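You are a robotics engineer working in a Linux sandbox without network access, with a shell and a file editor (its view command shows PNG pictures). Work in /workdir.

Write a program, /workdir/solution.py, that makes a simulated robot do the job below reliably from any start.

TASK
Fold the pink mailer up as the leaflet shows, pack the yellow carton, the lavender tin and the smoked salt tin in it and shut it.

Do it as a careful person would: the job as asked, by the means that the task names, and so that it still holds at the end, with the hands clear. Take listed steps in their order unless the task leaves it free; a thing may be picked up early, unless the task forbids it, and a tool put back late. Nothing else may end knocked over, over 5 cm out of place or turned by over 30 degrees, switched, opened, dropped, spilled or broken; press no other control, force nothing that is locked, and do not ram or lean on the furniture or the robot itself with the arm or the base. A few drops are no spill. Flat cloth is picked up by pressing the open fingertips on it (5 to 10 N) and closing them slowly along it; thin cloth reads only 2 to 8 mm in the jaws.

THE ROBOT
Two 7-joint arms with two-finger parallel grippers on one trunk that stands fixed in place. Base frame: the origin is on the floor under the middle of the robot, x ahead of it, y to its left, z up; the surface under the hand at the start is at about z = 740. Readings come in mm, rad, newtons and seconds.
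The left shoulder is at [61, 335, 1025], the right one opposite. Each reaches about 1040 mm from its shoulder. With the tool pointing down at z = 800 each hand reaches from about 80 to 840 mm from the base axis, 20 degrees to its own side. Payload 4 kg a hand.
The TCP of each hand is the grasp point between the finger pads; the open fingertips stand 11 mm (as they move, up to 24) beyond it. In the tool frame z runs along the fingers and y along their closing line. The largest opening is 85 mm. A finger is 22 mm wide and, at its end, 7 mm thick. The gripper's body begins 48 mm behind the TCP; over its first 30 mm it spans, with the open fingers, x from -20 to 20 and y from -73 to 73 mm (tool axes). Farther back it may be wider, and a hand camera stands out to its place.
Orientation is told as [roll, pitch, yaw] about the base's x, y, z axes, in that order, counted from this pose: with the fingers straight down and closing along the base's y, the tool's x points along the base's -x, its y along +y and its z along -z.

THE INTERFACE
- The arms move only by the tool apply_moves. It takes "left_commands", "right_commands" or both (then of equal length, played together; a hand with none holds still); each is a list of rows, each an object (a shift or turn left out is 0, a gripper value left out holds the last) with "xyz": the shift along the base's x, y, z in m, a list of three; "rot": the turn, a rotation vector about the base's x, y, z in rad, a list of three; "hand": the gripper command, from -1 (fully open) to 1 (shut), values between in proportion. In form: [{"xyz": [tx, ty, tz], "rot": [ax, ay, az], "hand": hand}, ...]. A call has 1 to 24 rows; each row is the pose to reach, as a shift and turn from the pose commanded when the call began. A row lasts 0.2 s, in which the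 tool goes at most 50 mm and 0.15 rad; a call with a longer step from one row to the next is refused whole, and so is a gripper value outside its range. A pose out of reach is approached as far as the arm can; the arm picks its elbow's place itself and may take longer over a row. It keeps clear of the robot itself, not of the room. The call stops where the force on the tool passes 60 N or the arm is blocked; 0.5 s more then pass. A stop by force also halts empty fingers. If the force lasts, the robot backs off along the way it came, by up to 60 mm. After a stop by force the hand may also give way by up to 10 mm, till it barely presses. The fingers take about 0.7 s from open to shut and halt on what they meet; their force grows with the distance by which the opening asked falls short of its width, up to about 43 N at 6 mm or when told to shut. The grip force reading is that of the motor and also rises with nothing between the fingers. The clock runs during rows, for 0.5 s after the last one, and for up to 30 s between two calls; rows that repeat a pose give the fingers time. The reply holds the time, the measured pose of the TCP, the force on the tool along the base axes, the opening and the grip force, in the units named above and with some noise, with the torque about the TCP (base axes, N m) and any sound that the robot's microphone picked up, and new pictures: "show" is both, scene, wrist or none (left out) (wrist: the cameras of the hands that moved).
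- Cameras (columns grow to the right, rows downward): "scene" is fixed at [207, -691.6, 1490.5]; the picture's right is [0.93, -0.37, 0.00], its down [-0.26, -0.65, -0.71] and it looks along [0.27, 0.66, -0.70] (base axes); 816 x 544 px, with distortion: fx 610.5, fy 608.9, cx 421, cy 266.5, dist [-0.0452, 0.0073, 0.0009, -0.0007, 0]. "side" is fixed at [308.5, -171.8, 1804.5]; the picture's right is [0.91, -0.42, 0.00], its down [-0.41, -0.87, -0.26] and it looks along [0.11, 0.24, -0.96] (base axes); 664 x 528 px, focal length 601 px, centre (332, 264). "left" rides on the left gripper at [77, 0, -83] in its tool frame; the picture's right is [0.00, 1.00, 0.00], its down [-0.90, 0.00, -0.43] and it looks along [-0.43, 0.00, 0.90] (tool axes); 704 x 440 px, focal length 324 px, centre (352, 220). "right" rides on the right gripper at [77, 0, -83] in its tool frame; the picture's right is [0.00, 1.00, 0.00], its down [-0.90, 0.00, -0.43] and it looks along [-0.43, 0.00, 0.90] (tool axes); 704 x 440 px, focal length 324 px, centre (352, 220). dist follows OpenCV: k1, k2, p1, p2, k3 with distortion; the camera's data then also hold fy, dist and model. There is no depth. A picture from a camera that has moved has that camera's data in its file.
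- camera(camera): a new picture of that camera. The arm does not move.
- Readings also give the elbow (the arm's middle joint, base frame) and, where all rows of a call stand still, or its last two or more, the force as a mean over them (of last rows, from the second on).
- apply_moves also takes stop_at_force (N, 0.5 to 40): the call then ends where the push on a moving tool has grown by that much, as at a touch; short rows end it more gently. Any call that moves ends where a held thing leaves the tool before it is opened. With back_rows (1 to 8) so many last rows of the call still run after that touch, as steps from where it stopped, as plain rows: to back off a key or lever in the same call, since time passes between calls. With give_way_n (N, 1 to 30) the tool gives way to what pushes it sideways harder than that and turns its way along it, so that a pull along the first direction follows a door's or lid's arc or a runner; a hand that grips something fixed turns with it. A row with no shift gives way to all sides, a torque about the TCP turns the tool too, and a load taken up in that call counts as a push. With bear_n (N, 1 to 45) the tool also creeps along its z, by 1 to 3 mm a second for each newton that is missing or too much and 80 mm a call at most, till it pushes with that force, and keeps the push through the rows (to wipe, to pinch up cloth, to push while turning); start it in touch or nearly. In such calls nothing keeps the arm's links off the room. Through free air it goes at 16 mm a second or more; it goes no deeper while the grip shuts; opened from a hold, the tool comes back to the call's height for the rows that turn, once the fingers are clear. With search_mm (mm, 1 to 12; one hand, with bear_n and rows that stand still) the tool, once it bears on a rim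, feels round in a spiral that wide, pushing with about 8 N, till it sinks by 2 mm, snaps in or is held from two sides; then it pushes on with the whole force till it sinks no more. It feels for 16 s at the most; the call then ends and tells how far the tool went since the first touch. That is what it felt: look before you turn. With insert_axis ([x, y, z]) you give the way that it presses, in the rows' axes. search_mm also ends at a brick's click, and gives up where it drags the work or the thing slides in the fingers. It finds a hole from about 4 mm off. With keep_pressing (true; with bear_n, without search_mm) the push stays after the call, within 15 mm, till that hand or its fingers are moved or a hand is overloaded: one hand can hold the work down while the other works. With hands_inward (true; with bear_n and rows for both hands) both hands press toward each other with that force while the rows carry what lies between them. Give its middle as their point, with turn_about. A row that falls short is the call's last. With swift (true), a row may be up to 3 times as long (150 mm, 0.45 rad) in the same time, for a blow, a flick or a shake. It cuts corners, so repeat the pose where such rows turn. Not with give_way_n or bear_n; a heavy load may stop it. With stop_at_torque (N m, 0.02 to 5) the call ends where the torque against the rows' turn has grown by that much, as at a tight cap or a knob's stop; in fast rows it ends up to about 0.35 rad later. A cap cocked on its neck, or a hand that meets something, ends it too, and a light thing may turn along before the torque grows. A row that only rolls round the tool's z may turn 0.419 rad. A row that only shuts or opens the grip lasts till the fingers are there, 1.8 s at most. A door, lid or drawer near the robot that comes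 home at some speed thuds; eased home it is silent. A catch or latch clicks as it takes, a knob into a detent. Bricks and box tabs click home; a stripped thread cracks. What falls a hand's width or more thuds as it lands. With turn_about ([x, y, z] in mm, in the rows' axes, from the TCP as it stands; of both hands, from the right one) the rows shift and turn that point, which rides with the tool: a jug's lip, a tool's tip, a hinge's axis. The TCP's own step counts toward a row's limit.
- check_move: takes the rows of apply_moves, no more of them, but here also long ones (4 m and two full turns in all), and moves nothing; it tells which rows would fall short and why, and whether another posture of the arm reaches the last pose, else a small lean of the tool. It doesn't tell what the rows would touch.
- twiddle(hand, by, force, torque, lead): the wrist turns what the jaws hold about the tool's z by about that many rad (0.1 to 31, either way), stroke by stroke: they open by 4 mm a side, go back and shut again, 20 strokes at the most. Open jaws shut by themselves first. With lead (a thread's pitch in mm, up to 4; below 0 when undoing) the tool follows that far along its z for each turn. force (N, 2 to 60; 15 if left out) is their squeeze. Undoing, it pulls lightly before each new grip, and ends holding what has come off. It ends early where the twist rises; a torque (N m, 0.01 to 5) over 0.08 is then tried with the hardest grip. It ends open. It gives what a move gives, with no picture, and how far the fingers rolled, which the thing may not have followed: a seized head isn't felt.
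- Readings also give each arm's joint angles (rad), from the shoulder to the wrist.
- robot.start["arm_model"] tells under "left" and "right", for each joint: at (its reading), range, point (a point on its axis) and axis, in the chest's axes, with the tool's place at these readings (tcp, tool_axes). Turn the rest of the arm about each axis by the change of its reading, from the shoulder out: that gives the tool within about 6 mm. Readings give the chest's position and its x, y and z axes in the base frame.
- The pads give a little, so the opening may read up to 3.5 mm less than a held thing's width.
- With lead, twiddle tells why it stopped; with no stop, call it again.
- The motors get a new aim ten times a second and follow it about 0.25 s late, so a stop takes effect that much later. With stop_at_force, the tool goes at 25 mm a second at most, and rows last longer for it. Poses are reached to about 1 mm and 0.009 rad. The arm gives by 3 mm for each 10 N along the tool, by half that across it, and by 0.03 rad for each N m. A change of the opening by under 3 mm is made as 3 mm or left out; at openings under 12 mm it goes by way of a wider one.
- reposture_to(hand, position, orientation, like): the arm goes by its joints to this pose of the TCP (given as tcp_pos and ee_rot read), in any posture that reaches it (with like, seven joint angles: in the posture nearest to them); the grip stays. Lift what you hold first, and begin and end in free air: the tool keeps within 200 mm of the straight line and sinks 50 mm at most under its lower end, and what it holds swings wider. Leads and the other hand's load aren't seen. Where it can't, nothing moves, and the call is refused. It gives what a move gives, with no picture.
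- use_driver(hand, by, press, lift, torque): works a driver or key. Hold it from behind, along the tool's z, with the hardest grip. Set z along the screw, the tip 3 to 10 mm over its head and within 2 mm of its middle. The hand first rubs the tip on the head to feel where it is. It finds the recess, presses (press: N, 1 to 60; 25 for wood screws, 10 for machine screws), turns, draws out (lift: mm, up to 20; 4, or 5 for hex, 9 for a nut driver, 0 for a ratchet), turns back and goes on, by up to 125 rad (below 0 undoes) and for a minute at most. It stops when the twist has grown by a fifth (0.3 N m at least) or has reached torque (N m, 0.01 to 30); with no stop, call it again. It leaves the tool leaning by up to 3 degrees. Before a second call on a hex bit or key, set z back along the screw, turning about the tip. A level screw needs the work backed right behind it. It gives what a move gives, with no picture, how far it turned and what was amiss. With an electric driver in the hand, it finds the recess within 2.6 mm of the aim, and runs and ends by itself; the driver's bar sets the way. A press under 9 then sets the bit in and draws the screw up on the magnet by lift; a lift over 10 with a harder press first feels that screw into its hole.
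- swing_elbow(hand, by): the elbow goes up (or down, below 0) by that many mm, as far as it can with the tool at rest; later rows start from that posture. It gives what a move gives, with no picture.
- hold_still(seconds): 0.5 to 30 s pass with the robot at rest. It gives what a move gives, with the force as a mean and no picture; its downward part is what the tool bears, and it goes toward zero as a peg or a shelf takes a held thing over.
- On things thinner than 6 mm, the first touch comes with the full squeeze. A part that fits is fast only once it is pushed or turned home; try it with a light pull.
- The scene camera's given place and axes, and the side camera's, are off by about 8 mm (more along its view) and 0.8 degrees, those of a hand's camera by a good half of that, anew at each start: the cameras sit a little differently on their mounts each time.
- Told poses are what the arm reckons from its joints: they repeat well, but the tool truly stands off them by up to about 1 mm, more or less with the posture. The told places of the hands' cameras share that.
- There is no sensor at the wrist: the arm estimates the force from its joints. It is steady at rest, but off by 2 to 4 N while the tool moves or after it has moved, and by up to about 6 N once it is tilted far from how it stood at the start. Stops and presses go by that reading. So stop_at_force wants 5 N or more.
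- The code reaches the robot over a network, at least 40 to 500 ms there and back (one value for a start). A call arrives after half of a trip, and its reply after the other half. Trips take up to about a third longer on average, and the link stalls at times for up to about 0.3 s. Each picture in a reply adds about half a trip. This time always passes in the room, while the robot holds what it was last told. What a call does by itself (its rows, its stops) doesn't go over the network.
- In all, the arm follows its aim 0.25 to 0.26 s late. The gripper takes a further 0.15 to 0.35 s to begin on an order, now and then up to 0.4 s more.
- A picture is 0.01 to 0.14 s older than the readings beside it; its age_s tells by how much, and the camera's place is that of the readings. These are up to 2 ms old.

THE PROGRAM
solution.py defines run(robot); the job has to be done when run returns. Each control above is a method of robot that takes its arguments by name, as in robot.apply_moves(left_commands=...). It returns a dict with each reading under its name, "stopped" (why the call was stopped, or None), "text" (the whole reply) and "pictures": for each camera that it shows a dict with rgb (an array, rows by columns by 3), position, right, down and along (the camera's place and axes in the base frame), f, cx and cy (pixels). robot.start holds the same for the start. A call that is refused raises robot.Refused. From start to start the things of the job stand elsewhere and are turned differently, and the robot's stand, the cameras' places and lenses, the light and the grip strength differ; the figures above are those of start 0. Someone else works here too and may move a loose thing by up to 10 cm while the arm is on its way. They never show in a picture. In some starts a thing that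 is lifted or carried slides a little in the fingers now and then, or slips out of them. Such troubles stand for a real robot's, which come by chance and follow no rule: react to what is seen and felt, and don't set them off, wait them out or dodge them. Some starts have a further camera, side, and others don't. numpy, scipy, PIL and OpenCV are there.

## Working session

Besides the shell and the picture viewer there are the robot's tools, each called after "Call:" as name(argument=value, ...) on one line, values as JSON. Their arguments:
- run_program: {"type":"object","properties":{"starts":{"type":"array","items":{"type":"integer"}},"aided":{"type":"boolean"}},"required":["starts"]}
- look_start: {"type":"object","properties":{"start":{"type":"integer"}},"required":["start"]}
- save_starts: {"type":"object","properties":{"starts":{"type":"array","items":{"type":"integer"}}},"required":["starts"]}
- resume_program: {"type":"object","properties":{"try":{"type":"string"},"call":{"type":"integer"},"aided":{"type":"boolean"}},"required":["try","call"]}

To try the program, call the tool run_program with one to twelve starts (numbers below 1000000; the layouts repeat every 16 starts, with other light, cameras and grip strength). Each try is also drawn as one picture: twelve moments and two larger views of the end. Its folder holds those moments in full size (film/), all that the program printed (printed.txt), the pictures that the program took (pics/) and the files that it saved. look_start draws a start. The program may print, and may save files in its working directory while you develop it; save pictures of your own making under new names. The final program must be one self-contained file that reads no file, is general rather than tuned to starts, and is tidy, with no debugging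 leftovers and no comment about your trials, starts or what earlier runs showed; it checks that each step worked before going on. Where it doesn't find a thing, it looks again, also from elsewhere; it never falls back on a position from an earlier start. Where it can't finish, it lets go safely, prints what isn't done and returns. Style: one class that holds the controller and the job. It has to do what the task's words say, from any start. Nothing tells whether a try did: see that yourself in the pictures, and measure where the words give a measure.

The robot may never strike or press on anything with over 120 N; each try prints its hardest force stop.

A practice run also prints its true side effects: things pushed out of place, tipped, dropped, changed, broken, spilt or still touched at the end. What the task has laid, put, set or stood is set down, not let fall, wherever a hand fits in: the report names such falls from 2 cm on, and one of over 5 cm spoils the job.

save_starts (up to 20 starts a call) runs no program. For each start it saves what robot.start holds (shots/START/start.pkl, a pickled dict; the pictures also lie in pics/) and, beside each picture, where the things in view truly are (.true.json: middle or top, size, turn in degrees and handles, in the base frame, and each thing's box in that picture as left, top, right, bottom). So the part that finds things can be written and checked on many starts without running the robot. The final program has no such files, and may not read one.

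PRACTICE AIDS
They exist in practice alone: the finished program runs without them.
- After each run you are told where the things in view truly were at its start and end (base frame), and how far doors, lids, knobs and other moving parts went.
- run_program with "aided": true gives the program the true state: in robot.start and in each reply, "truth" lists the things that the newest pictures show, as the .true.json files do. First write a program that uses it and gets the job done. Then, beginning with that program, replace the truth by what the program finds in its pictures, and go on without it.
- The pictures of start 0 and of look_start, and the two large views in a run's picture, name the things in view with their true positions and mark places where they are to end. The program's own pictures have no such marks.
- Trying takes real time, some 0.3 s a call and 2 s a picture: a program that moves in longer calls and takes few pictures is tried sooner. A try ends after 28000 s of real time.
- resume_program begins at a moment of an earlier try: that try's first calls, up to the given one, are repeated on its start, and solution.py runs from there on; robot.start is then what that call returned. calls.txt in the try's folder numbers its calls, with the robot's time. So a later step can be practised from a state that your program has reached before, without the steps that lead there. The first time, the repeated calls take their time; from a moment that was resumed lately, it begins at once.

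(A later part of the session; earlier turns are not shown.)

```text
truly, parts that move: pink mailer left wall top turns from 90 (shut) to 0 (open) degrees: 0 at the start, -0.5 to 99.2 on the way, 92.9 at the end; pink mailer left outer wall turns from 90 (shut) to 0 (open) degrees: -0 at the start, -0.1 to 90.4 on the way, 89.6 at the end; pink mailer left inner wall turns from 90 (shut) to 0 (open) degrees: 0 at the start, 0 to 109 on the way, 86.4 at the end; pink mailer left back ear turns from 90 (shut) to 0 (open) degrees: 0 at the start, -78.8 to 159.1 on the way, 89.5 at the end; pink mailer left front ear turns from 90 (shut) to 0 (open) degrees: -0 at the start, -68.1 to 156.6 on the way, 89.5 at the end; pink mailer left lid wing turns from 90 (shut) to 0 (open) degrees: 0 at the start, 0 to 164.7 on the way, 89 at the end; pink mailer back wall turns from 90 (shut) to 0 (open) degrees: -0 at the start, -0.1 to 163.7 on the way, 91.2 at the end; pink mailer front wall turns from 90 (shut) to 0 (open) degrees: 0 at the start, 0 to 159.6 on the way, 89.2 at the end
The mailer is folded, packed and shut.

start 135: the program ran to its end; ended at 529 s after 270 calls; force stops 0; side effects: none; picture: runs/066_start135/film.png
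truly, at the start (base frame, mm): pink mailer middle [497.0, 164.0, 741.0], turned -91.0 degrees; yellow carton middle [622.0, -260.0, 755.0], turned -68.0 degrees; pink mailer inside top [501.0, 163.0, 743.0], turned -91.0 degrees; lavender tin middle [771.0, -200.0, 756.0], turned -68.0 degrees; smoked salt tin middle [697.0, -230.0, 756.0], turned -68.0 degrees; pink mailer back wall middle [582.0, 162.0, 741.0], turned to -0.0 degrees (shut 90.0, open 0.0); pink mailer front wall middle [413.0, 165.0, 741.0], turned to 0.0 degrees (shut 90.0, open 0.0); pink mailer right outer wall middle [495.0, 45.0, 741.0], turned to -0.0 degrees (shut 90.0, open 0.0); pink mailer right back ear middle [578.0, 53.0, 741.0], turned to 0.0 degrees (shut 90.0, open 0.0); pink mailer left outer wall middle [500.0, 282.0, 741.0], turned to -0.0 degrees (shut 90.0, open 0.0); pink mailer left back ear middle [583.0, 270.0, 741.0], turned to 0.0 degrees (shut 90.0, open 0.0); pink mailer lid middle [665.0, 160.0, 741.0], turned to -0.0 degrees (shut 90.0, open 0.0); pink mailer right wall top middle [494.0, 11.0, 741.0], turned to 0.0 degrees (shut 90.0, open 0.0); pink mailer right front ear middle [412.0, 57.0, 741.0], turned to -0.0 degrees (shut 90.0, open 0.0); pink mailer left front ear middle [416.0, 274.0, 741.0], turned to -0.0 degrees (shut 90.0, open 0.0); pink mailer left wall top middle [500.0, 316.0, 741.0], turned to 0.0 degrees (shut 90.0, open 0.0)
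truly, at the end (base frame, mm): pink mailer middle [455.0, 230.0, 741.0], turned -90.0 degrees; yellow carton middle [430.0, 231.0, 754.0], turned 89.0 degrees; lavender tin middle [476.0, 275.0, 755.0], turned -64.0 degrees; smoked salt tin middle [477.0, 211.0, 755.0], turned -69.0 degrees; pink mailer right wall top middle [455.0, 145.0, 803.0], turned to 89.8 degrees (shut 90.0, open 0.0); pink mailer left wall top middle [455.0, 315.0, 802.0], turned to 92.9 degrees (shut 90.0, open 0.0); pink mailer right outer wall middle [455.0, 142.0, 772.0], turned to 89.5 degrees (shut 90.0, open 0.0); pink mailer left outer wall middle [455.0, 319.0, 772.0], turned to 89.6 degrees (shut 90.0, open 0.0); pink mailer right lid wing middle [456.0, 153.0, 778.0], turned to 89.0 degrees (shut 90.0, open 0.0); pink mailer left lid wing middle [456.0, 308.0, 778.0], turned to 89.0 degrees (shut 90.0, open 0.0); pink mailer left front ear middle [425.0, 315.0, 771.0], turned to 89.5 degrees (shut 90.0, open 0.0); pink mailer right front ear middle [424.0, 145.0, 771.0], turned to 89.5 degrees (shut 90.0, open 0.0); pink mailer right inner wall middle [455.0, 149.0, 773.0], turned to 89.5 degrees (shut 90.0, open 0.0); pink mailer left inner wall middle [455.0, 312.0, 772.0], turned to 86.4 degrees (shut 90.0, open 0.0); pink mailer right back ear middle [485.0, 145.0, 770.0], turned to 89.5 degrees (shut 90.0, open 0.0); pink mailer left back ear middle [485.0, 315.0, 770.0], turned to 89.5 degrees (shut 90.0, open 0.0)
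truly, parts that move: pink mailer back wall turns from 90 (shut) to 0 (open) degrees: -0 at the start, -0 to 163.6 on the way, 91.2 at the end; pink mailer front wall turns from 90 (shut) to 0 (open) degrees: 0 at the start, 0 to 157 on the way, 89.2 at the end; pink mailer right outer wall turns from 90 (shut) to 0 (open) degrees: -0 at the start, -0 to 90.5 on the way, 89.5 at the end; pink mailer right back ear turns from 90 (shut) to 0 (open) degrees: 0 at the start, -78.8 to 172 on the way, 89.5 at the end; pink mailer left outer wall turns from 90 (shut) to 0 (open) degrees: -0 at the start, -0 to 90.4 on the way, 89.6 at the end; pink mailer left back ear turns from 90 (shut) to 0 (open) degrees: 0 at the start, -78.8 to 159 on the way, 89.5 at the end; pink mailer lid turns from 90 (shut) to 0 (open) degrees: -0 at the start, -2.3 to 91.3 on the way, 91.3 at the end; pink mailer right wall top turns from 90 (shut) to 0 (open) degrees: 0 at the start, -0.6 to 98.6 on the way, 89.8 at the end
The mailer is folded, packed and shut.

start 142: the program ran to its end; ended at 611 s after 270 calls; force stops 0; side effects: none; picture: runs/066_start142/film.png
truly, at the start (base frame, mm): pink mailer middle [465.0, 306.0, 741.0], turned -155.0 degrees; yellow carton middle [426.0, -188.0, 755.0], turned -18.0 degrees; pink mailer inside top [466.0, 302.0, 743.0], turned -155.0 degrees; lavender tin middle [476.0, -36.0, 756.0], turned -18.0 degrees; smoked salt tin middle [451.0, -112.0, 756.0], turned -18.0 degrees; orange prep tray middle [450.0, -114.0, 745.0], turned -18.0 degrees; pink mailer left front ear middle [527.0, 427.0, 741.0], turned to -0.0 degrees (shut 90.0, open 0.0); pink mailer left outer wall middle [572.0, 356.0, 741.0],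 turned to -0.0 degrees (shut 90.0, open 0.0); pink mailer front wall middle [429.0, 382.0, 741.0], turned to 0.0 degrees (shut 90.0, open 0.0); pink mailer left wall top middle [603.0, 371.0, 741.0], turned to 0.0 degrees (shut 90.0, open 0.0); pink mailer left inner wall middle [633.0, 385.0, 741.0], turned to 0.0 degrees (shut 90.0, open 0.0); pink mailer left back ear middle [598.0, 277.0, 741.0], turned to 0.0 degrees (shut 90.0, open 0.0); pink mailer back wall middle [501.0, 229.0, 741.0], turned to -0.0 degrees (shut 90.0, open 0.0); pink mailer right front ear middle [331.0, 334.0, 741.0], turned to -0.0 degrees (shut 90.0, open 0.0); pink mailer tuck flap middle [570.0, 83.0, 741.0], turned to -0.0 degrees (shut 90.0, open 0.0); pink mailer right outer wall middle [357.0, 255.0, 741.0], turned to -0.0 degrees (shut 90.0, open 0.0)
truly, at the end (base frame, mm): pink mailer middle [426.0, 228.0, 741.0], turned -91.0 degrees; yellow carton middle [400.0, 227.0, 754.0], turned 89.0 degrees; pink mailer inside top [430.0, 228.0, 743.0], turned -91.0 degrees; lavender tin middle [449.0, 272.0, 755.0], turned -20.0 degrees; smoked salt tin middle [448.0, 207.0, 755.0], turned -19.0 degrees; pink mailer right wall top middle [425.0, 143.0, 803.0], turned to 89.6 degrees (shut 90.0, open 0.0); pink mailer left wall top middle [426.0, 313.0, 802.0], turned to 92.7 degrees (shut 90.0, open 0.0); pink mailer right outer wall middle [425.0, 140.0, 772.0], turned to 89.5 degrees (shut 90.0, open 0.0); pink mailer left outer wall middle [427.0, 317.0, 772.0], turned to 89.6 degrees (shut 90.0, open 0.0); pink mailer right lid wing middle [426.0, 151.0, 778.0], turned to 89.0 degrees (shut 90.0, open 0.0); pink mailer left lid wing middle [427.0, 305.0, 778.0], turned to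 89.0 degrees (shut 90.0, open 0.0); pink mailer right front ear middle [394.0, 143.0, 771.0], turned to 89.5 degrees (shut 90.0, open 0.0); pink mailer left front ear middle [396.0, 313.0, 771.0], turned to 89.5 degrees (shut 90.0, open 0.0); pink mailer right inner wall middle [425.0, 147.0, 773.0], turned to 89.7 degrees (shut 90.0, open 0.0); pink mailer left inner wall middle [426.0, 309.0, 772.0], turned to 86.6 degrees (shut 90.0, open 0.0); pink mailer right back ear middle [454.0, 143.0, 770.0], turned to 89.5 degrees (shut 90.0, open 0.0)
truly, parts that move: pink mailer left front ear turns from 90 (shut) to 0 (open) degrees: -0 at the start, -63.9 to 158.3 on the way, 89.5 at the end; pink mailer left outer wall turns from 90 (shut) to 0 (open) degrees: -0 at the start, -0 to 90.4 on the way, 89.6 at the end; pink mailer front wall turns from 90 (shut) to 0 (open) degrees: 0 at the start, 0 to 158.4 on the way, 89.2 at the end; pink mailer left wall top turns from 90 (shut) to 0 (open) degrees: 0 at the start, -0.7 to 99.1 on the way, 92.7 at the end; pink mailer left inner wall turns from 90 (shut) to 0 (open) degrees: 0 at the start, 0 to 110.3 on the way, 86.6 at the end; pink mailer left back ear turns from 90 (shut) to 0 (open) degrees: 0 at the start, -78.8 to 157.4 on the way, 89.5 at the end; pink mailer back wall turns from 90 (shut) to 0 (open) degrees: -0 at the start, -0.1 to 163.9 on the way, 91.2 at the end; pink mailer right front ear turns from 90 (shut) to 0 (open) degrees: -0 at the start, -63.9 to 158.9 on the way, 89.5 at the end
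The mailer is folded, packed and shut.

start 122: the program ran to its end; ended at 616 s after 309 calls; force stops 1, the hardest at 60 N; side effects: none; picture: runs/066_start122/film.png
truly, at the start (base frame, mm): pink mailer middle [455.0, 150.0, 741.0], turned -110.0 degrees; yellow carton middle [416.0, -212.0, 755.0], turned -107.0 degrees; pink mailer inside top [459.0, 149.0, 743.0], turned -110.0 degrees; lavender tin middle [569.0, -259.0, 756.0], turned -107.0 degrees; smoked salt tin middle [493.0, -235.0, 756.0], turned -107.0 degrees; pink mailer back wall middle [534.0, 121.0, 741.0], turned to -0.0 degrees (shut 90.0, open 0.0); pink mailer left back ear middle [570.0, 223.0, 741.0], turned to 0.0 degrees (shut 90.0, open 0.0); orange prep tray middle [491.0, -235.0, 745.0], turned -107.0 degrees; pink mailer left outer wall middle [496.0, 262.0, 741.0], turned to -0.0 degrees (shut 90.0, open 0.0); pink mailer left wall top middle [508.0, 294.0, 741.0], turned to 0.0 degrees (shut 90.0, open 0.0); pink mailer lid middle [612.0, 92.0, 741.0], turned to -0.0 degrees (shut 90.0, open 0.0); pink mailer left lid wing middle [647.0, 185.0, 741.0], turned to 0.0 degrees (shut 90.0, open 0.0); pink mailer front wall middle [376.0, 179.0, 741.0], turned to 0.0 degrees (shut 90.0, open 0.0); pink mailer left front ear middle [415.0, 281.0, 741.0], turned to -0.0 degrees (shut 90.0, open 0.0); pink mailer left inner wall middle [519.0, 325.0, 741.0], turned to 0.0 degrees (shut 90.0, open 0.0); pink mailer right back ear middle [495.0, 19.0, 741.0], turned to 0.0 degrees (shut 90.0, open 0.0)
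truly, at the end (base frame, mm): pink mailer middle [425.0, 234.0, 741.0], turned -90.0 degrees; yellow carton middle [401.0, 234.0, 754.0], turned -90.0 degrees; pink mailer inside top [429.0, 234.0, 743.0], turned -90.0 degrees; lavender tin middle [447.0, 281.0, 755.0], turned -106.0 degrees; smoked salt tin middle [447.0, 216.0, 755.0], turned -107.0 degrees; pink mailer right wall top middle [425.0, 149.0, 803.0], turned to 90.3 degrees (shut 90.0, open 0.0); pink mailer left wall top middle [424.0, 319.0, 802.0], turned to 93.0 degrees (shut 90.0, open 0.0); pink mailer right outer wall middle [425.0, 145.0, 772.0], turned to 89.5 degrees (shut 90.0, open 0.0); pink mailer left outer wall middle [424.0, 322.0, 772.0], turned to 89.6 degrees (shut 90.0, open 0.0); pink mailer left lid wing middle [425.0, 311.0, 778.0], turned to 89.0 degrees (shut 90.0, open 0.0); pink mailer right lid wing middle [426.0, 159.0, 778.0], turned to 95.6 degrees (shut 90.0, open 0.0); pink mailer right front ear middle [394.0, 149.0, 771.0], turned to 89.5 degrees (shut 90.0, open 0.0); pink mailer left front ear middle [393.0, 319.0, 771.0], turned to 89.5 degrees (shut 90.0, open 0.0); pink mailer right inner wall middle [425.0, 153.0, 772.0], turned to 89.0 degrees (shut 90.0, open 0.0); pink mailer left inner wall middle [424.0, 315.0, 772.0], turned to 86.3 degrees (shut 90.0, open 0.0); pink mailer right back ear middle [455.0, 149.0, 770.0], turned to 89.5 degrees (shut 90.0, open 0.0)
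truly, parts that move: pink mailer back wall turns from 90 (shut) to 0 (open) degrees: -0 at the start, -0.1 to 163.6 on the way, 91.2 at the end; pink mailer left back ear turns from 90 (shut) to 0 (open) degrees: 0 at the start, -78.8 to 158.1 on the way, 89.5 at the end; pink mailer left outer wall turns from 90 (shut) to 0 (open) degrees: -0 at the start, -0 to 90.4 on the way, 89.6 at the end; pink mailer left wall top turns from 90 (shut) to 0 (open) degrees: 0 at the start, -0.7 to 98.9 on the way, 93 at the end; pink mailer lid turns from 90 (shut) to 0 (open) degrees: -0 at the start, -2.9 to 91.3 on the way, 91.3 at the end; pink mailer left lid wing turns from 90 (shut) to 0 (open) degrees: 0 at the start, 0 to 165 on the way, 89 at the end; pink mailer front wall turns from 90 (shut) to 0 (open) degrees: 0 at the start, 0 to 160.1 on the way, 89.2 at the end; pink mailer left front ear turns from 90 (shut) to 0 (open) degrees: -0 at the start, -69.7 to 158 on the way, 89.5 at the end
raising the front wall: stopped in row 7 (left hand): the force on the tool passed its limit at 60 N (the readings are from after the stop); the commanded pose is now the measured one
The mailer is folded, packed and shut.

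start 123: the program ran to its end; ended at 559 s after 295 calls; force stops 2, the hardest at 60 N; side effects: none; picture: runs/066_start123/film.png
truly, at the start (base frame, mm): pink mailer middle [399.0, 277.0, 741.0], turned -89.0 degrees; yellow carton middle [667.0, -112.0, 755.0], turned 92.0 degrees; pink mailer inside top [403.0, 277.0, 743.0], turned -89.0 degrees; lavender tin middle [507.0, -118.0, 756.0], turned 92.0 degrees; smoked salt tin middle [587.0, -115.0, 756.0], turned 92.0 degrees; orange prep tray middle [589.0, -115.0, 745.0], turned 92.0 degrees; pink mailer back wall middle [484.0, 277.0, 741.0], turned to -0.0 degrees (shut 90.0, open 0.0); napkin middle [626.0, -384.0, 757.0], its own corners [[604.0, -385.0, 740.0], [559.0, -457.0, 741.0], [653.0, -386.0, 741.0], [661.0, -260.0, 743.0]], 23% lying open; pink mailer lid middle [566.0, 278.0, 741.0], turned to -0.0 degrees (shut 90.0, open 0.0); pink mailer left back ear middle [481.0, 386.0, 741.0], turned to 0.0 degrees (shut 90.0, open 0.0); pink mailer right back ear middle [483.0, 169.0, 741.0], turned to 0.0 degrees (shut 90.0, open 0.0); pink mailer left outer wall middle [398.0, 396.0, 741.0], turned to -0.0 degrees (shut 90.0, open 0.0); pink mailer right outer wall middle [400.0, 158.0, 741.0], turned to -0.0 degrees (shut 90.0, open 0.0); pink mailer left lid wing middle [566.0, 377.0, 741.0], turned to 0.0 degrees (shut 90.0, open 0.0); pink mailer right lid wing middle [568.0, 179.0, 741.0], turned to 0.0 degrees (shut 90.0, open 0.0); pink mailer front wall middle [315.0, 276.0, 741.0], turned to 0.0 degrees (shut 90.0, open 0.0)
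truly, at the end (base frame, mm): pink mailer middle [424.0, 231.0, 741.0], turned -90.0 degrees; yellow carton middle [401.0, 232.0, 754.0], turned 89.0 degrees; pink mailer inside top [428.0, 231.0, 743.0], turned -90.0 degrees; lavender tin middle [445.0, 276.0, 755.0], turned 97.0 degrees; smoked salt tin middle [446.0, 211.0, 755.0], turned 91.0 degrees; pink mailer left wall top middle [425.0, 316.0, 802.0], turned to 93.0 degrees (shut 90.0, open 0.0); pink mailer right wall top middle [424.0, 146.0, 803.0], turned to 90.3 degrees (shut 90.0, open 0.0); pink mailer left outer wall middle [425.0, 319.0, 772.0], turned to 89.6 degrees (shut 90.0, open 0.0); pink mailer right outer wall middle [424.0, 142.0, 772.0], turned to 89.5 degrees (shut 90.0, open 0.0); pink mailer right lid wing middle [425.0, 154.0, 778.0], turned to 89.0 degrees (shut 90.0, open 0.0); pink mailer left lid wing middle [426.0, 306.0, 778.0], turned to 95.7 degrees (shut 90.0, open 0.0); pink mailer left front ear middle [394.0, 316.0, 771.0], turned to 89.5 degrees (shut 90.0, open 0.0); pink mailer right front ear middle [393.0, 146.0, 771.0], turned to 89.5 degrees (shut 90.0, open 0.0); pink mailer left inner wall middle [425.0, 312.0, 772.0], turned to 86.3 degrees (shut 90.0, open 0.0); pink mailer right inner wall middle [424.0, 150.0, 773.0], turned to 89.1 degrees (shut 90.0, open 0.0); pink mailer left back ear middle [455.0, 316.0, 770.0], turned to 89.5 degrees (shut 90.0, open 0.0)
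truly, parts that move: pink mailer back wall turns from 90 (shut) to 0 (open) degrees: -0 at the start, -0 to 163.8 on the way, 91.2 at the end; pink mailer lid turns from 90 (shut) to 0 (open) degrees: -0 at the start, -2.1 to 91.3 on the way, 91.3 at the end; pink mailer left back ear turns from 90 (shut) to 0 (open) degrees: 0 at the start, -78.8 to 158.1 on the way, 89.5 at the end; pink mailer right back ear turns from 90 (shut) to 0 (open) degrees: 0 at the start, -78.8 to 171.5 on the way, 89.5 at the end; pink mailer left outer wall turns from 90 (shut) to 0 (open) degrees: -0 at the start, -0 to 90.4 on the way, 89.6 at the end; pink mailer right outer wall turns from 90 (shut) to 0 (open) degrees: -0 at the start, -0.2 to 90.4 on the way, 89.5 at the end; pink mailer left lid wing turns from 90 (shut) to 0 (open) degrees: 0 at the start, 0 to 163.9 on the way, 95.7 at the end; pink mailer right lid wing turns from 90 (shut) to 0 (open) degrees: 0 at the start, -0.2 to 164.1 on the way, 89 at the end
raising the front wall: stopped in row 5 (left hand): the force on the tool passed its limit at 60 N (the readings are from after the stop); the commanded pose is now the measured one
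raising the front wall: stopped in row 7 (left hand): the force on the tool passed its limit at 60 N (the readings are from after the stop); the commanded pose is now the measured one
The mailer is folded, packed and shut.

start 124: the program ran to its end; ended at 567 s after 268 calls; force stops 0; side effects: none; picture: runs/066_start124/film.png
truly, at the start (base frame, mm): pink mailer middle [383.0, 133.0, 741.0], turned -62.0 degrees; yellow carton middle [497.0, -393.0, 755.0], turned 28.0 degrees; pink mailer inside top [386.0, 135.0, 743.0], turned -62.0 degrees; lavender tin middle [421.0, -253.0, 756.0], turned 28.0 degrees; smoked salt tin middle [459.0, -323.0, 756.0], turned 28.0 degrees; pink mailer back wall middle [457.0, 173.0, 741.0], turned to -0.0 degrees (shut 90.0, open 0.0); pink mailer right back ear middle [508.0, 77.0, 741.0], turned to 0.0 degrees (shut 90.0, open 0.0); pink mailer right outer wall middle [439.0, 28.0, 741.0], turned to -0.0 degrees (shut 90.0, open 0.0); orange prep tray middle [460.0, -325.0, 745.0], turned 28.0 degrees; pink mailer right wall top middle [455.0, -2.0, 741.0], turned to 0.0 degrees (shut 90.0, open 0.0); pink mailer lid middle [530.0, 212.0, 741.0], turned to -0.0 degrees (shut 90.0, open 0.0); pink mailer right lid wing middle [578.0, 125.0, 741.0], turned to 0.0 degrees (shut 90.0, open 0.0); pink mailer front wall middle [309.0, 93.0, 741.0], turned to 0.0 degrees (shut 90.0, open 0.0); pink mailer right front ear middle [361.0, -2.0, 741.0], turned to -0.0 degrees (shut 90.0, open 0.0); pink mailer right inner wall middle [471.0, -31.0, 741.0], turned to 0.0 degrees (shut 90.0, open 0.0); pink mailer left back ear middle [404.0, 268.0, 741.0], turned to 0.0 degrees (shut 90.0, open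 0.0)
truly, at the end (base frame, mm): pink mailer middle [425.0, 230.0, 741.0], turned -90.0 degrees; yellow carton middle [400.0, 230.0, 754.0], turned 89.0 degrees; pink mailer inside top [429.0, 231.0, 743.0], turned -90.0 degrees; lavender tin middle [446.0, 276.0, 755.0], turned 43.0 degrees; smoked salt tin middle [446.0, 211.0, 755.0], turned 28.0 degrees; pink mailer left wall top middle [424.0, 316.0, 802.0], turned to 92.8 degrees (shut 90.0, open 0.0); pink mailer right wall top middle [425.0, 145.0, 803.0], turned to 89.8 degrees (shut 90.0, open 0.0); pink mailer left outer wall middle [424.0, 319.0, 772.0], turned to 89.6 degrees (shut 90.0, open 0.0); pink mailer right outer wall middle [425.0, 142.0, 772.0], turned to 89.5 degrees (shut 90.0, open 0.0); pink mailer left lid wing middle [425.0, 308.0, 778.0], turned to 89.9 degrees (shut 90.0, open 0.0); pink mailer right lid wing middle [426.0, 153.0, 778.0], turned to 89.7 degrees (shut 90.0, open 0.0); pink mailer left front ear middle [394.0, 315.0, 771.0], turned to 89.5 degrees (shut 90.0, open 0.0); pink mailer right front ear middle [395.0, 145.0, 771.0], turned to 89.5 degrees (shut 90.0, open 0.0); pink mailer left inner wall middle [424.0, 312.0, 772.0], turned to 86.5 degrees (shut 90.0, open 0.0); pink mailer right inner wall middle [425.0, 149.0, 773.0], turned to 89.5 degrees (shut 90.0, open 0.0); pink mailer left back ear middle [454.0, 316.0, 770.0], turned to 89.5 degrees (shut 90.0, open 0.0)
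truly, parts that move: pink mailer back wall turns from 90 (shut) to 0 (open) degrees: -0 at the start, -0.1 to 163.6 on the way, 91.2 at the end; pink mailer right back ear turns from 90 (shut) to 0 (open) degrees: 0 at the start, -78.8 to 168 on the way, 89.5 at the end; pink mailer right outer wall turns from 90 (shut) to 0 (open) degrees: -0 at the start, -0 to 90.5 on the way, 89.5 at the end; pink mailer right wall top turns from 90 (shut) to 0 (open) degrees: 0 at the start, -0.6 to 98.5 on the way, 89.8 at the end; pink mailer lid turns from 90 (shut) to 0 (open) degrees: -0 at the start, -2.2 to 91.3 on the way, 91.3 at the end; pink mailer right lid wing turns from 90 (shut) to 0 (open) degrees: 0 at the start, -0.2 to 164.2 on the way, 89.7 at the end; pink mailer front wall turns from 90 (shut) to 0 (open) degrees: 0 at the start, 0 to 159.7 on the way, 89.2 at the end; pink mailer right front ear turns from 90 (shut) to 0 (open) degrees: -0 at the start, -68.5 to 156.8 on the way, 89.5 at the end
The mailer is folded, packed and shut.

start 125: the program ran to its end; ended at 558 s after 281 calls; force stops 1, the hardest at 60 N; side effects: none; picture: runs/066_start125/film.png
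truly, at the start (base frame, mm): pink mailer middle [426.0, 306.0, 741.0], turned -57.0 degrees; yellow carton middle [515.0, -32.0, 755.0], turned -97.0 degrees; pink mailer inside top [429.0, 308.0, 743.0], turned -57.0 degrees; lavender tin middle [674.0, -53.0, 756.0], turned -97.0 degrees; smoked salt tin middle [595.0, -42.0, 756.0], turned -97.0 degrees; pink mailer back wall middle [497.0, 352.0, 741.0], turned to -0.0 degrees (shut 90.0, open 0.0); orange prep tray middle [593.0, -42.0, 745.0], turned -97.0 degrees; pink mailer left back ear middle [437.0, 442.0, 741.0], turned to 0.0 degrees (shut 90.0, open 0.0); pink mailer lid middle [566.0, 396.0, 741.0], turned to -0.0 degrees (shut 90.0, open 0.0); pink mailer left lid wing middle [513.0, 480.0, 741.0], turned to 0.0 degrees (shut 90.0, open 0.0); pink mailer left outer wall middle [361.0, 405.0, 741.0], turned to -0.0 degrees (shut 90.0, open 0.0); pink mailer right back ear middle [555.0, 259.0, 741.0], turned to 0.0 degrees (shut 90.0, open 0.0); pink mailer left wall top middle [343.0, 434.0, 741.0], turned to 0.0 degrees (shut 90.0, open 0.0); pink mailer right lid wing middle [621.0, 313.0, 741.0], turned to 0.0 degrees (shut 90.0, open 0.0); pink mailer right outer wall middle [490.0, 206.0, 741.0], turned to -0.0 degrees (shut 90.0, open 0.0); pink mailer tuck flap middle [633.0, 439.0, 741.0], turned to -0.0 degrees (shut 90.0, open 0.0)
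truly, at the end (base frame, mm): pink mailer middle [423.0, 230.0, 741.0], turned -91.0 degrees; yellow carton middle [399.0, 230.0, 754.0], turned -91.0 degrees; pink mailer inside top [427.0, 230.0, 743.0], turned -91.0 degrees; lavender tin middle [447.0, 274.0, 755.0], turned -100.0 degrees; smoked salt tin middle [447.0, 210.0, 755.0], turned -99.0 degrees; pink mailer right wall top middle [423.0, 145.0, 803.0], turned to 90.0 degrees (shut 90.0, open 0.0); pink mailer left wall top middle [424.0, 315.0, 802.0], turned to 92.7 degrees (shut 90.0, open 0.0); pink mailer right outer wall middle [423.0, 141.0, 772.0], turned to 89.5 degrees (shut 90.0, open 0.0); pink mailer right lid wing middle [424.0, 152.0, 778.0], turned to 89.0 degrees (shut 90.0, open 0.0); pink mailer left outer wall middle [424.0, 318.0, 772.0], turned to 89.6 degrees (shut 90.0, open 0.0); pink mailer left lid wing middle [425.0, 307.0, 778.0], turned to 89.0 degrees (shut 90.0, open 0.0); pink mailer right front ear middle [392.0, 145.0, 771.0], turned to 89.5 degrees (shut 90.0, open 0.0); pink mailer right inner wall middle [423.0, 148.0, 773.0], turned to 89.3 degrees (shut 90.0, open 0.0); pink mailer left front ear middle [394.0, 315.0, 771.0], turned to 89.5 degrees (shut 90.0, open 0.0); pink mailer left inner wall middle [424.0, 311.0, 772.0], turned to 86.6 degrees (shut 90.0, open 0.0); pink mailer right back ear middle [452.0, 144.0, 770.0], turned to 89.5 degrees (shut 90.0, open 0.0)
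truly, parts that move: pink mailer back wall turns from 90 (shut) to 0 (open) degrees: -0 at the start, -0.1 to 163.7 on the way, 91.2 at the end; pink mailer left back ear turns from 90 (shut) to 0 (open) degrees: 0 at the start, -78.8 to 157.3 on the way, 89.6 at the end; pink mailer lid turns from 90 (shut) to 0 (open) degrees: -0 at the start, -2.5 to 91.3 on the way, 91.3 at the end; pink mailer left lid wing turns from 90 (shut) to 0 (open) degrees: 0 at the start, 0 to 164.4 on the way, 89 at the end; pink mailer left outer wall turns from 90 (shut) to 0 (open) degrees: -0 at the start, -0 to 90.4 on the way, 89.6 at the end; pink mailer right back ear turns from 90 (shut) to 0 (open) degrees: 0 at the start, -78.8 to 168.3 on the way, 89.5 at the end; pink mailer left wall top turns from 90 (shut) to 0 (open) degrees: 0 at the start, -0.6 to 98.3 on the way, 92.7 at the end; pink mailer right lid wing turns from 90 (shut) to 0 (open) degrees: 0 at the start, -0.4 to 163.8 on the way, 89 at the end
raising the front wall: stopped in row 7 (left hand): the force on the tool passed its limit at 60 N (the readings are from after the stop); the commanded pose is now the measured one
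The mailer is folded, packed and shut.

start 128: the program ran to its end; ended at 580 s after 267 calls; force stops 0; side effects: none; picture: runs/066_start128/film.png
truly, at the start (base frame, mm): pink mailer middle [374.0, 140.0, 741.0], turned -60.0 degrees; yellow carton middle [477.0, -216.0, 755.0], turned 172.0 degrees; pink mailer inside top [377.0, 142.0, 743.0], turned -60.0 degrees; lavender tin middle [456.0, -375.0, 756.0], turned 172.0 degrees; smoked salt tin middle [467.0, -296.0, 756.0], turned 172.0 degrees; pink mailer right lid wing middle [569.0, 136.0, 741.0], turned to 0.0 degrees (shut 90.0, open 0.0); pink mailer lid middle [519.0, 222.0, 741.0], turned to -0.0 degrees (shut 90.0, open 0.0); pink mailer right back ear middle [500.0, 86.0, 741.0], turned to 0.0 degrees (shut 90.0, open 0.0); pink mailer back wall middle [447.0, 181.0, 741.0], turned to -0.0 degrees (shut 90.0, open 0.0); pink mailer tuck flap middle [588.0, 261.0, 741.0], turned to -0.0 degrees (shut 90.0, open 0.0); pink mailer right outer wall middle [432.0, 36.0, 741.0], turned to -0.0 degrees (shut 90.0, open 0.0); pink mailer left lid wing middle [471.0, 309.0, 741.0], turned to 0.0 degrees (shut 90.0, open 0.0); pink mailer right wall top middle [449.0, 7.0, 741.0], turned to 0.0 degrees (shut 90.0, open 0.0); pink mailer left back ear middle [392.0, 275.0, 741.0], turned to 0.0 degrees (shut 90.0, open 0.0); pink mailer right inner wall middle [465.0, -22.0, 741.0], turned to 0.0 degrees (shut 90.0, open 0.0); orange prep tray middle [467.0, -294.0, 745.0], turned 172.0 degrees
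truly, at the end (base frame, mm): pink mailer middle [425.0, 233.0, 741.0], turned -90.0 degrees; yellow carton middle [403.0, 235.0, 754.0], turned -91.0 degrees; pink mailer inside top [429.0, 233.0, 743.0], turned -90.0 degrees; lavender tin middle [449.0, 280.0, 755.0], turned 159.0 degrees; smoked salt tin middle [448.0, 214.0, 755.0], turned 171.0 degrees; pink mailer right wall top middle [424.0, 148.0, 802.0], turned to 91.5 degrees (shut 90.0, open 0.0); pink mailer left wall top middle [425.0, 318.0, 802.0], turned to 92.6 degrees (shut 90.0, open 0.0); pink mailer right outer wall middle [424.0, 145.0, 772.0], turned to 89.6 degrees (shut 90.0, open 0.0); pink mailer right lid wing middle [425.0, 156.0, 778.0], turned to 89.0 degrees (shut 90.0, open 0.0); pink mailer left outer wall middle [425.0, 322.0, 772.0], turned to 89.6 degrees (shut 90.0, open 0.0); pink mailer left lid wing middle [426.0, 310.0, 778.0], turned to 89.1 degrees (shut 90.0, open 0.0); pink mailer right front ear middle [394.0, 148.0, 771.0], turned to 89.5 degrees (shut 90.0, open 0.0); pink mailer right inner wall middle [424.0, 152.0, 772.0], turned to 87.9 degrees (shut 90.0, open 0.0); pink mailer left front ear middle [395.0, 318.0, 771.0], turned to 89.5 degrees (shut 90.0, open 0.0); pink mailer left inner wall middle [425.0, 314.0, 772.0], turned to 86.7 degrees (shut 90.0, open 0.0); pink mailer right back ear middle [454.0, 148.0, 770.0], turned to 89.5 degrees (shut 90.0, open 0.0)
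truly, parts that move: pink mailer right lid wing turns from 90 (shut) to 0 (open) degrees: 0 at the start, 0 to 164.5 on the way, 89 at the end; pink mailer lid turns from 90 (shut) to 0 (open) degrees: -0 at the start, -3.2 to 91.4 on the way, 91.4 at the end; pink mailer right back ear turns from 90 (shut) to 0 (open) degrees: 0 at the start, -78.8 to 169.1 on the way, 89.5 at the end; pink mailer back wall turns from 90 (shut) to 0 (open) degrees: -0 at the start, -0 to 163.5 on the way, 91.1 at the end; pink mailer tuck flap turns from 90 (shut) to 0 (open) degrees: -0 at the start, -0 to 124.9 on the way, 88.2 at the end; pink mailer right outer wall turns from 90 (shut) to 0 (open) degrees: -0 at the start, -0 to 90.4 on the way, 89.6 at the end; pink mailer left lid wing turns from 90 (shut) to 0 (open) degrees: 0 at the start, 0 to 164.3 on the way, 89.1 at the end; pink mailer right wall top turns from 90 (shut) to 0 (open) degrees: 0 at the start, -0.7 to 99 on the way, 91.5 at the end
The mailer is folded, packed and shut.

start 131: the program ran to its end; ended at 495 s after 299 calls; force stops 0; side effects: none; picture: runs/066_start131/film.png
truly, at the start (base frame, mm): pink mailer middle [416.0, 162.0, 741.0], turned -83.0 degrees; yellow carton middle [493.0, -188.0, 755.0], turned 102.0 degrees; pink mailer inside top [420.0, 163.0, 743.0], turned -83.0 degrees; lavender tin middle [337.0, -221.0, 756.0], turned 102.0 degrees; smoked salt tin middle [415.0, -205.0, 756.0], turned 102.0 degrees; pink mailer back wall middle [500.0, 173.0, 741.0], turned to -0.0 degrees (shut 90.0, open 0.0); pink mailer lid middle [583.0, 183.0, 741.0], turned to -0.0 degrees (shut 90.0, open 0.0); pink mailer right back ear middle [512.0, 65.0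, 741.0], turned to 0.0 degrees (shut 90.0, open 0.0); pink mailer right lid wing middle [595.0, 85.0, 741.0], turned to 0.0 degrees (shut 90.0, open 0.0); pink mailer left back ear middle [485.0, 281.0, 741.0], turned to 0.0 degrees (shut 90.0, open 0.0); pink mailer left lid wing middle [570.0, 282.0, 741.0], turned to 0.0 degrees (shut 90.0, open 0.0); pink mailer right outer wall middle [431.0, 44.0, 741.0], turned to -0.0 degrees (shut 90.0, open 0.0); pink mailer tuck flap middle [661.0, 193.0, 741.0], turned to -0.0 degrees (shut 90.0, open 0.0); pink mailer right wall top middle [436.0, 11.0, 741.0], turned to 0.0 degrees (shut 90.0, open 0.0); pink mailer left outer wall middle [401.0, 280.0, 741.0], turned to -0.0 degrees (shut 90.0, open 0.0); orange prep tray middle [417.0, -204.0, 745.0], turned 102.0 degrees
truly, at the end (base frame, mm): pink mailer middle [425.0, 230.0, 741.0], turned -90.0 degrees; yellow carton middle [463.0, -191.0, 755.0], turned 97.0 degrees; pink mailer inside top [429.0, 230.0, 743.0], turned -90.0 degrees; lavender tin middle [337.0, -221.0, 756.0], turned 102.0 degrees; smoked salt tin middle [415.0, -205.0, 756.0], turned 102.0 degrees; pink mailer left lid wing middle [480.0, 329.0, 855.0], turned to 0.7 degrees (shut 90.0, open 0.0); pink mailer right lid wing middle [480.0, 131.0, 855.0], turned to 0.2 degrees (shut 90.0, open 0.0); pink mailer tuck flap middle [480.0, 230.0, 934.0], turned to 1.0 degrees (shut 90.0, open 0.0); pink mailer left wall top middle [425.0, 315.0, 802.0], turned to 93.2 degrees (shut 90.0, open 0.0); pink mailer right wall top middle [425.0, 145.0, 802.0], turned to 91.6 degrees (shut 90.0, open 0.0); pink mailer lid middle [480.0, 230.0, 855.0], turned to 0.5 degrees (shut 90.0, open 0.0); pink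 mailer left outer wall middle [425.0, 319.0, 772.0], turned to 89.6 degrees (shut 90.0, open 0.0); pink mailer right outer wall middle [425.0, 142.0, 772.0], turned to 89.5 degrees (shut 90.0, open 0.0); pink mailer left inner wall middle [425.0, 311.0, 772.0], turned to 86.2 degrees (shut 90.0, open 0.0); pink mailer left front ear middle [395.0, 315.0, 771.0], turned to 89.5 degrees (shut 90.0, open 0.0); pink mailer right inner wall middle [425.0, 149.0, 772.0], turned to 87.7 degrees (shut 90.0, open 0.0)
truly, parts that move: pink mailer back wall turns from 90 (shut) to 0 (open) degrees: -0 at the start, -0.1 to 163.7 on the way, 89.2 at the end; pink mailer lid turns from 90 (shut) to 0 (open) degrees: -0 at the start, -1 to 8.6 on the way, 0.5 at the end; pink mailer right back ear turns from 90 (shut) to 0 (open) degrees: 0 at the start, -78.8 to 167.4 on the way, 89.5 at the end; pink mailer right lid wing turns from 90 (shut) to 0 (open) degrees: 0 at the start, 0 to 0.2 on the way, 0.2 at the end; pink mailer left back ear turns from 90 (shut) to 0 (open) degrees: 0 at the start, -78.8 to 155.2 on the way, 89.5 at the end; pink mailer left lid wing turns from 90 (shut) to 0 (open) degrees: 0 at the start, 0 to 0.8 on the way, 0.7 at the end; pink mailer right outer wall turns from 90 (shut) to 0 (open) degrees: -0 at the start, -0.3 to 90.5 on the way, 89.5 at the end; pink mailer tuck flap turns from 90 (shut) to 0 (open) degrees: -0 at the start, -0 to 2.7 on the way, 1 at the end
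packing the yellow carton: the yellow carton cannot be made out
packing the yellow carton: the yellow carton cannot be made out
packing the yellow carton: the yellow carton cannot be made out
packing the yellow carton: the yellow carton cannot be made out
Not done: packing it, shutting it (packing the yellow carton did not work).

start 134: the program ran to its end; ended at 730 s after 308 calls; force stops 2, the hardest at 60 N; side effects: none; picture: runs/066_start134/film.png
truly, at the start (base frame, mm): pink mailer middle [464.0, 230.0, 741.0], turned -73.0 degrees; yellow carton middle [673.0, 49.0, 755.0], turned -174.0 degrees; pink mailer inside top [468.0, 231.0, 743.0], turned -73.0 degrees; lavender tin middle [690.0, -110.0, 756.0], turned -174.0 degrees; smoked salt tin middle [682.0, -30.0, 756.0], turned -174.0 degrees; orange prep tray middle [681.0, -28.0, 745.0], turned -174.0 degrees; pink mailer right inner wall middle [518.0, 51.0, 741.0], turned to 0.0 degrees (shut 90.0, open 0.0); pink mailer left outer wall middle [429.0, 344.0, 741.0], turned to -0.0 degrees (shut 90.0, open 0.0); pink mailer left wall top middle [420.0, 376.0, 741.0], turned to 0.0 degrees (shut 90.0, open 0.0); pink mailer left inner wall middle [410.0, 408.0, 741.0], turned to 0.0 degrees (shut 90.0, open 0.0); pink mailer left front ear middle [353.0, 310.0, 741.0], turned to -0.0 degrees (shut 90.0, open 0.0); pink mailer left back ear middle [512.0, 358.0, 741.0], turned to 0.0 degrees (shut 90.0, open 0.0); pink mailer right wall top middle [508.0, 83.0, 741.0], turned to 0.0 degrees (shut 90.0, open 0.0); napkin middle [726.0, -334.0, 757.0], its own corners [[704.0, -335.0, 740.0], [659.0, -407.0, 741.0], [753.0, -336.0, 741.0], [761.0, -210.0, 743.0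]], 23% lying open; pink mailer front wall middle [383.0, 205.0, 741.0], turned to 0.0 degrees (shut 90.0, open 0.0); pink mailer back wall middle [545.0, 254.0, 741.0], turned to -0.0 degrees (shut 90.0, open 0.0)
truly, at the end (base frame, mm): pink mailer middle [425.0, 258.0, 741.0], turned -90.0 degrees; yellow carton middle [400.0, 258.0, 754.0], turned -90.0 degrees; pink mailer inside top [429.0, 258.0, 743.0], turned -90.0 degrees; lavender tin middle [449.0, 302.0, 755.0], turned -172.0 degrees; smoked salt tin middle [447.0, 238.0, 755.0], turned -175.0 degrees; pink mailer right wall top middle [425.0, 173.0, 803.0], turned to 90.4 degrees (shut 90.0, open 0.0); pink mailer left wall top middle [426.0, 343.0, 802.0], turned to 92.9 degrees (shut 90.0, open 0.0); pink mailer right outer wall middle [425.0, 169.0, 772.0], turned to 89.5 degrees (shut 90.0, open 0.0); pink mailer right lid wing middle [426.0, 180.0, 778.0], turned to 89.0 degrees (shut 90.0, open 0.0); pink mailer left outer wall middle [426.0, 346.0, 772.0], turned to 89.6 degrees (shut 90.0, open 0.0); pink mailer left lid wing middle [427.0, 335.0, 778.0], turned to 89.3 degrees (shut 90.0, open 0.0); pink mailer right front ear middle [395.0, 173.0, 771.0], turned to 89.5 degrees (shut 90.0, open 0.0); pink mailer right inner wall middle [425.0, 176.0, 772.0], turned to 88.9 degrees (shut 90.0, open 0.0); pink mailer left front ear middle [395.0, 343.0, 771.0], turned to 89.5 degrees (shut 90.0, open 0.0); pink mailer left inner wall middle [426.0, 339.0, 772.0], turned to 86.4 degrees (shut 90.0, open 0.0); pink mailer right back ear middle [455.0, 173.0, 770.0], turned to 89.5 degrees (shut 90.0, open 0.0)
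truly, parts that move: pink mailer right inner wall turns from 90 (shut) to 0 (open) degrees: 0 at the start, -0.1 to 109.4 on the way, 88.9 at the end; pink mailer left outer wall turns from 90 (shut) to 0 (open) degrees: -0 at the start, -0 to 90.4 on the way, 89.6 at the end; pink mailer left wall top turns from 90 (shut) to 0 (open) degrees: 0 at the start, -0.6 to 98.1 on the way, 92.9 at the end; pink mailer left inner wall turns from 90 (shut) to 0 (open) degrees: 0 at the start, -0.1 to 109.7 on the way, 86.4 at the end; pink mailer left front ear turns from 90 (shut) to 0 (open) degrees: -0 at the start, -72.2 to 160.5 on the way, 89.5 at the end; pink mailer left back ear turns from 90 (shut) to 0 (open) degrees: 0 at the start, -78.8 to 156 on the way, 89.5 at the end; pink mailer right wall top turns from 90 (shut) to 0 (open) degrees: 0 at the start, -0.6 to 98.5 on the way, 90.4 at the end; pink mailer front wall turns from 90 (shut) to 0 (open) degrees: 0 at the start, 0 to 160.9 on the way, 89.2 at the end
raising the front wall: stopped in row 5 (left hand): the force on the tool passed its limit at 60 N (the readings are from after the stop); the commanded pose is now the measured one
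raising the front wall: stopped in row 7 (left hand): the force on the tool passed its limit at 60 N (the readings are from after the stop); the commanded pose is now the measured one
The mailer is folded, packed and shut.
```

```bash
cd /workdir && cp solution.py old/final_v3_bad.py; ls runs/066_start131 runs/066_start131/pics | head -150; tail -60 runs/066_start131/calls.txt | cut -c1-200
```

```text
runs/066_start131:
calls.txt
film
film.png
pics
printed.txt
solution.py

runs/066_start131/pics:
000_left.json
000_left.png
000_right.json
000_right.png
000_scene.json
000_scene.png
000_side.json
000_side.png
005_left.json
005_left.png
006_right.json
006_right.png
009_left.json
009_left.png
010_right.json
010_right.png
012_left.json
012_left.png
013_right.json
013_right.png
017_right.json
017_right.png
029_left.json
029_left.png
030_right.json
030_right.png
034_right.json
034_right.png
046_left.json
046_left.png
047_right.json
047_right.png
052_left.json
052_left.png
069_left.json
069_left.png
070_right.json
070_right.png
074_left.json
074_left.png
092_left.json
092_left.png
093_right.json
093_right.png
096_right.json
096_right.png
106_left.json
106_left.png
107_right.json
107_right.png
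111_right.json
111_right.png
124_left.json
124_left.png
125_right.json
125_right.png
129_left.json
129_left.png
142_left.json
142_left.png
143_right.json
143_right.png
148_right.json
148_right.png
153_right.json
153_right.png
173_left.json
173_left.png
174_right.json
174_right.png
178_left.json
178_left.png
183_left.json
183_left.png
201_left.json
201_left.png
202_right.json
202_right.png
204_right.json
204_right.png
207_right.json
207_right.png
209_right.json
209_right.png
211_right.json
211_right.png
213_right.json
213_right.png
215_right.json
215_right.png
217_right.json
217_right.png
219_right.json
219_right.png
221_right.json
221_right.png
223_right.json
223_right.png
229_left.json
229_left.png
230_right.json
230_right.png
231_right.json
231_right.png
233_left.json
233_left.png
234_right.json
234_right.png
235_scene.json
235_scene.png
236_side.json
236_side.png
238_right.json
238_right.png
240_right.json
240_right.png
242_right.json
242_right.png
244_right.json
244_right.png
246_right.json
246_right.png
248_right.json
248_right.png
250_right.json
250_right.png
253_right.json
253_right.png
255_right.json
255_right.png
257_right.json
257_right.png
262_left.json
262_left.png
263_right.json
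263_right.png
264_right.json
264_right.png
266_left.json
266_left.png
267_right.json
240 423.6 s camera
241 425.9 s apply_moves
242 426.0 s camera
243 428.2 s apply_moves
244 428.3 s camera
245 430.6 s apply_moves
246 430.7 s camera
247 433.0 s apply_moves
248 433.0 s camera
249 435.2 s apply_moves
250 435.3 s camera
251 437.4 s apply_moves
252 437.4 s camera
253 439.9 s apply_moves
254 442.7 s apply_moves
255 446.0 s apply_moves
256 447.4 s apply_moves
257 447.4 s camera
258 447.5 s camera
259 447.6 s camera
260 450.3 s apply_moves
261 450.4 s camera
262 450.5 s camera
263 450.6 s camera
264 450.8 s camera
265 454.0 s apply_moves
266 454.1 s camera
267 455.4 s apply_moves
268 455.4 s camera
269 457.7 s apply_moves
270 457.7 s camera
271 460.0 s apply_moves
272 460.1 s camera
273 462.3 s apply_moves
274 462.4 s camera
275 464.7 s apply_moves
276 464.7 s camera
277 467.0 s apply_moves
278 467.1 s camera
279 469.4 s apply_moves
280 469.4 s camera
281 471.5 s apply_moves
282 471.6 s camera
283 473.7 s apply_moves
284 473.7 s camera
285 476.2 s apply_moves
286 479.0 s apply_moves
287 482.1 s apply_moves
288 483.5 s apply_moves
289 483.6 s camera
290 483.6 s camera
291 483.8 s camera
292 486.4 s apply_moves
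293 486.5 s camera
294 486.6 s camera
295 486.7 s camera
296 486.8 s camera
297 489.4 s apply_moves
298 491.8 s apply_moves
299 495.1 s apply_moves
```

View /workdir/runs/066_start131/film.png

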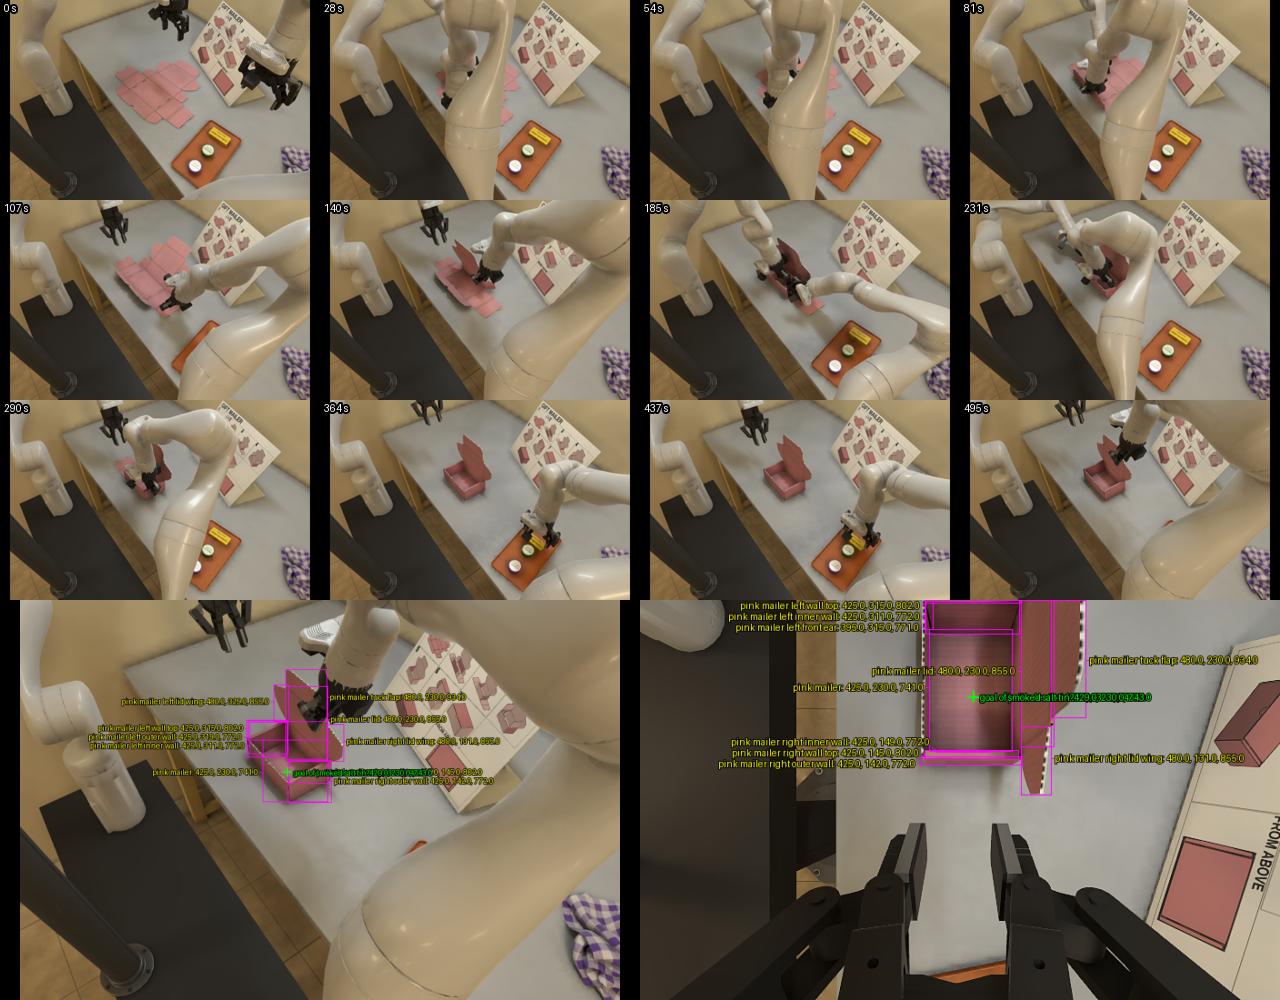

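```bash
cd /workdir && python3 - <<'E'
import cv2, numpy as np
n=['204','207','209','211','213','215']
ims=[cv2.resize(cv2.imread(f'runs/066_start131/pics/{k}_right.png'),None,fx=0.75,fy=0.75) for k in n]
for im,k in zip(ims,n): cv2.putText(im,k,(5,20),0,0.7,(255,255,255),2)
cv2.imwrite('v/a.png',np.vstack([np.hstack(ims[i:i+2]) for i in (0,2,4)]))
E
cat runs/066_start131/pics/207_right.json; cat lk.py | head -60
```

```text
{"position": [419.4, -207.1, 875.6], "right": [-0.2154, 0.9765, -0.0009], "down": [0.8818, 0.1949, 0.4295], "along": [0.4196, 0.0917, -0.903], "f": 324.4, "cx": 352.0, "cy": 220.0, "age_s": 0.088}"""offline replay of logged looks: L=looks(run); j,views=load(run,entry)"""
import numpy as np,cv2,glob,pickle,viz,os,time
ns={}; exec(open('job.py').read(),ns); globals().update(ns)
np.set_printoptions(precision=1,suppress=True,linewidth=200)
def looks(run): return pickle.load(open('runs/%s/looks.pkl'%run,'rb'))
def load(run,e):
    j=MailerJob.__new__(MailerJob); j.model=dict(e['model']); j.reply=e['reply']; j.loose=set(e.get('loose',())); j.tray=e.get('tray'); j.locked=e.get('locked',set()); vs=[]
    fs=sorted([f for f in glob.glob('runs/%s/pics/*.png'%run) if not os.path.basename(f).startswith('000')],key=lambda f:int(os.path.basename(f).split('_')[0]))
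    ts=[int(l.split()[0]) for l in open('runs/%s/calls.txt'%run) if 'camera' in l][-len(fs):]
    for c in e['cams']:
        f=[f for f,t in zip(fs,ts) if f.endswith(c+'.png') and t<=e['n']][::-1]
        p=viz.loadpic(f[0][:-4]); v=j.make_view(c,p); v['rgb']=p['rgb']; vs.append(v)
    return j,vs
def draw(j,v,model,r=3):
    im=v['rgb'][...,::-1].copy(); im[v['hidden']]=im[v['hidden']]//2+np.uint8([60,0,0]); im=cv2.resize(im,None,fx=2,fy=2,interpolation=cv2.INTER_CUBIC)
    rows,px,n,st,sh=j.find_edges(v,model,r)
    for p,q,a,b in zip(px,n,st,sh):
        m=(p-b*q+.25)*2; cv2.circle(im,(int(round(m[0])),int(round(m[1]))),2,(0,255,0) if a>.25 and abs(b)<1.5 else (0,255,255) if a>.25 else (255,0,0),-1)
    return im
def save(ims,cols=2,name='v/a.png',W=1408):
    w=W//cols; h=int(w*ims[0].shape[0]/ims[0].shape[1]); ims=[cv2.resize(i,(w,h),interpolation=cv2.INTER_AREA) for i in ims]
    ims+=[ims[0]*0]*(-len(ims)%cols); cv2.imwrite(name,np.vstack([np.hstack(ims[i:i+cols]) for i in range(0,len(ims),cols)]))
```

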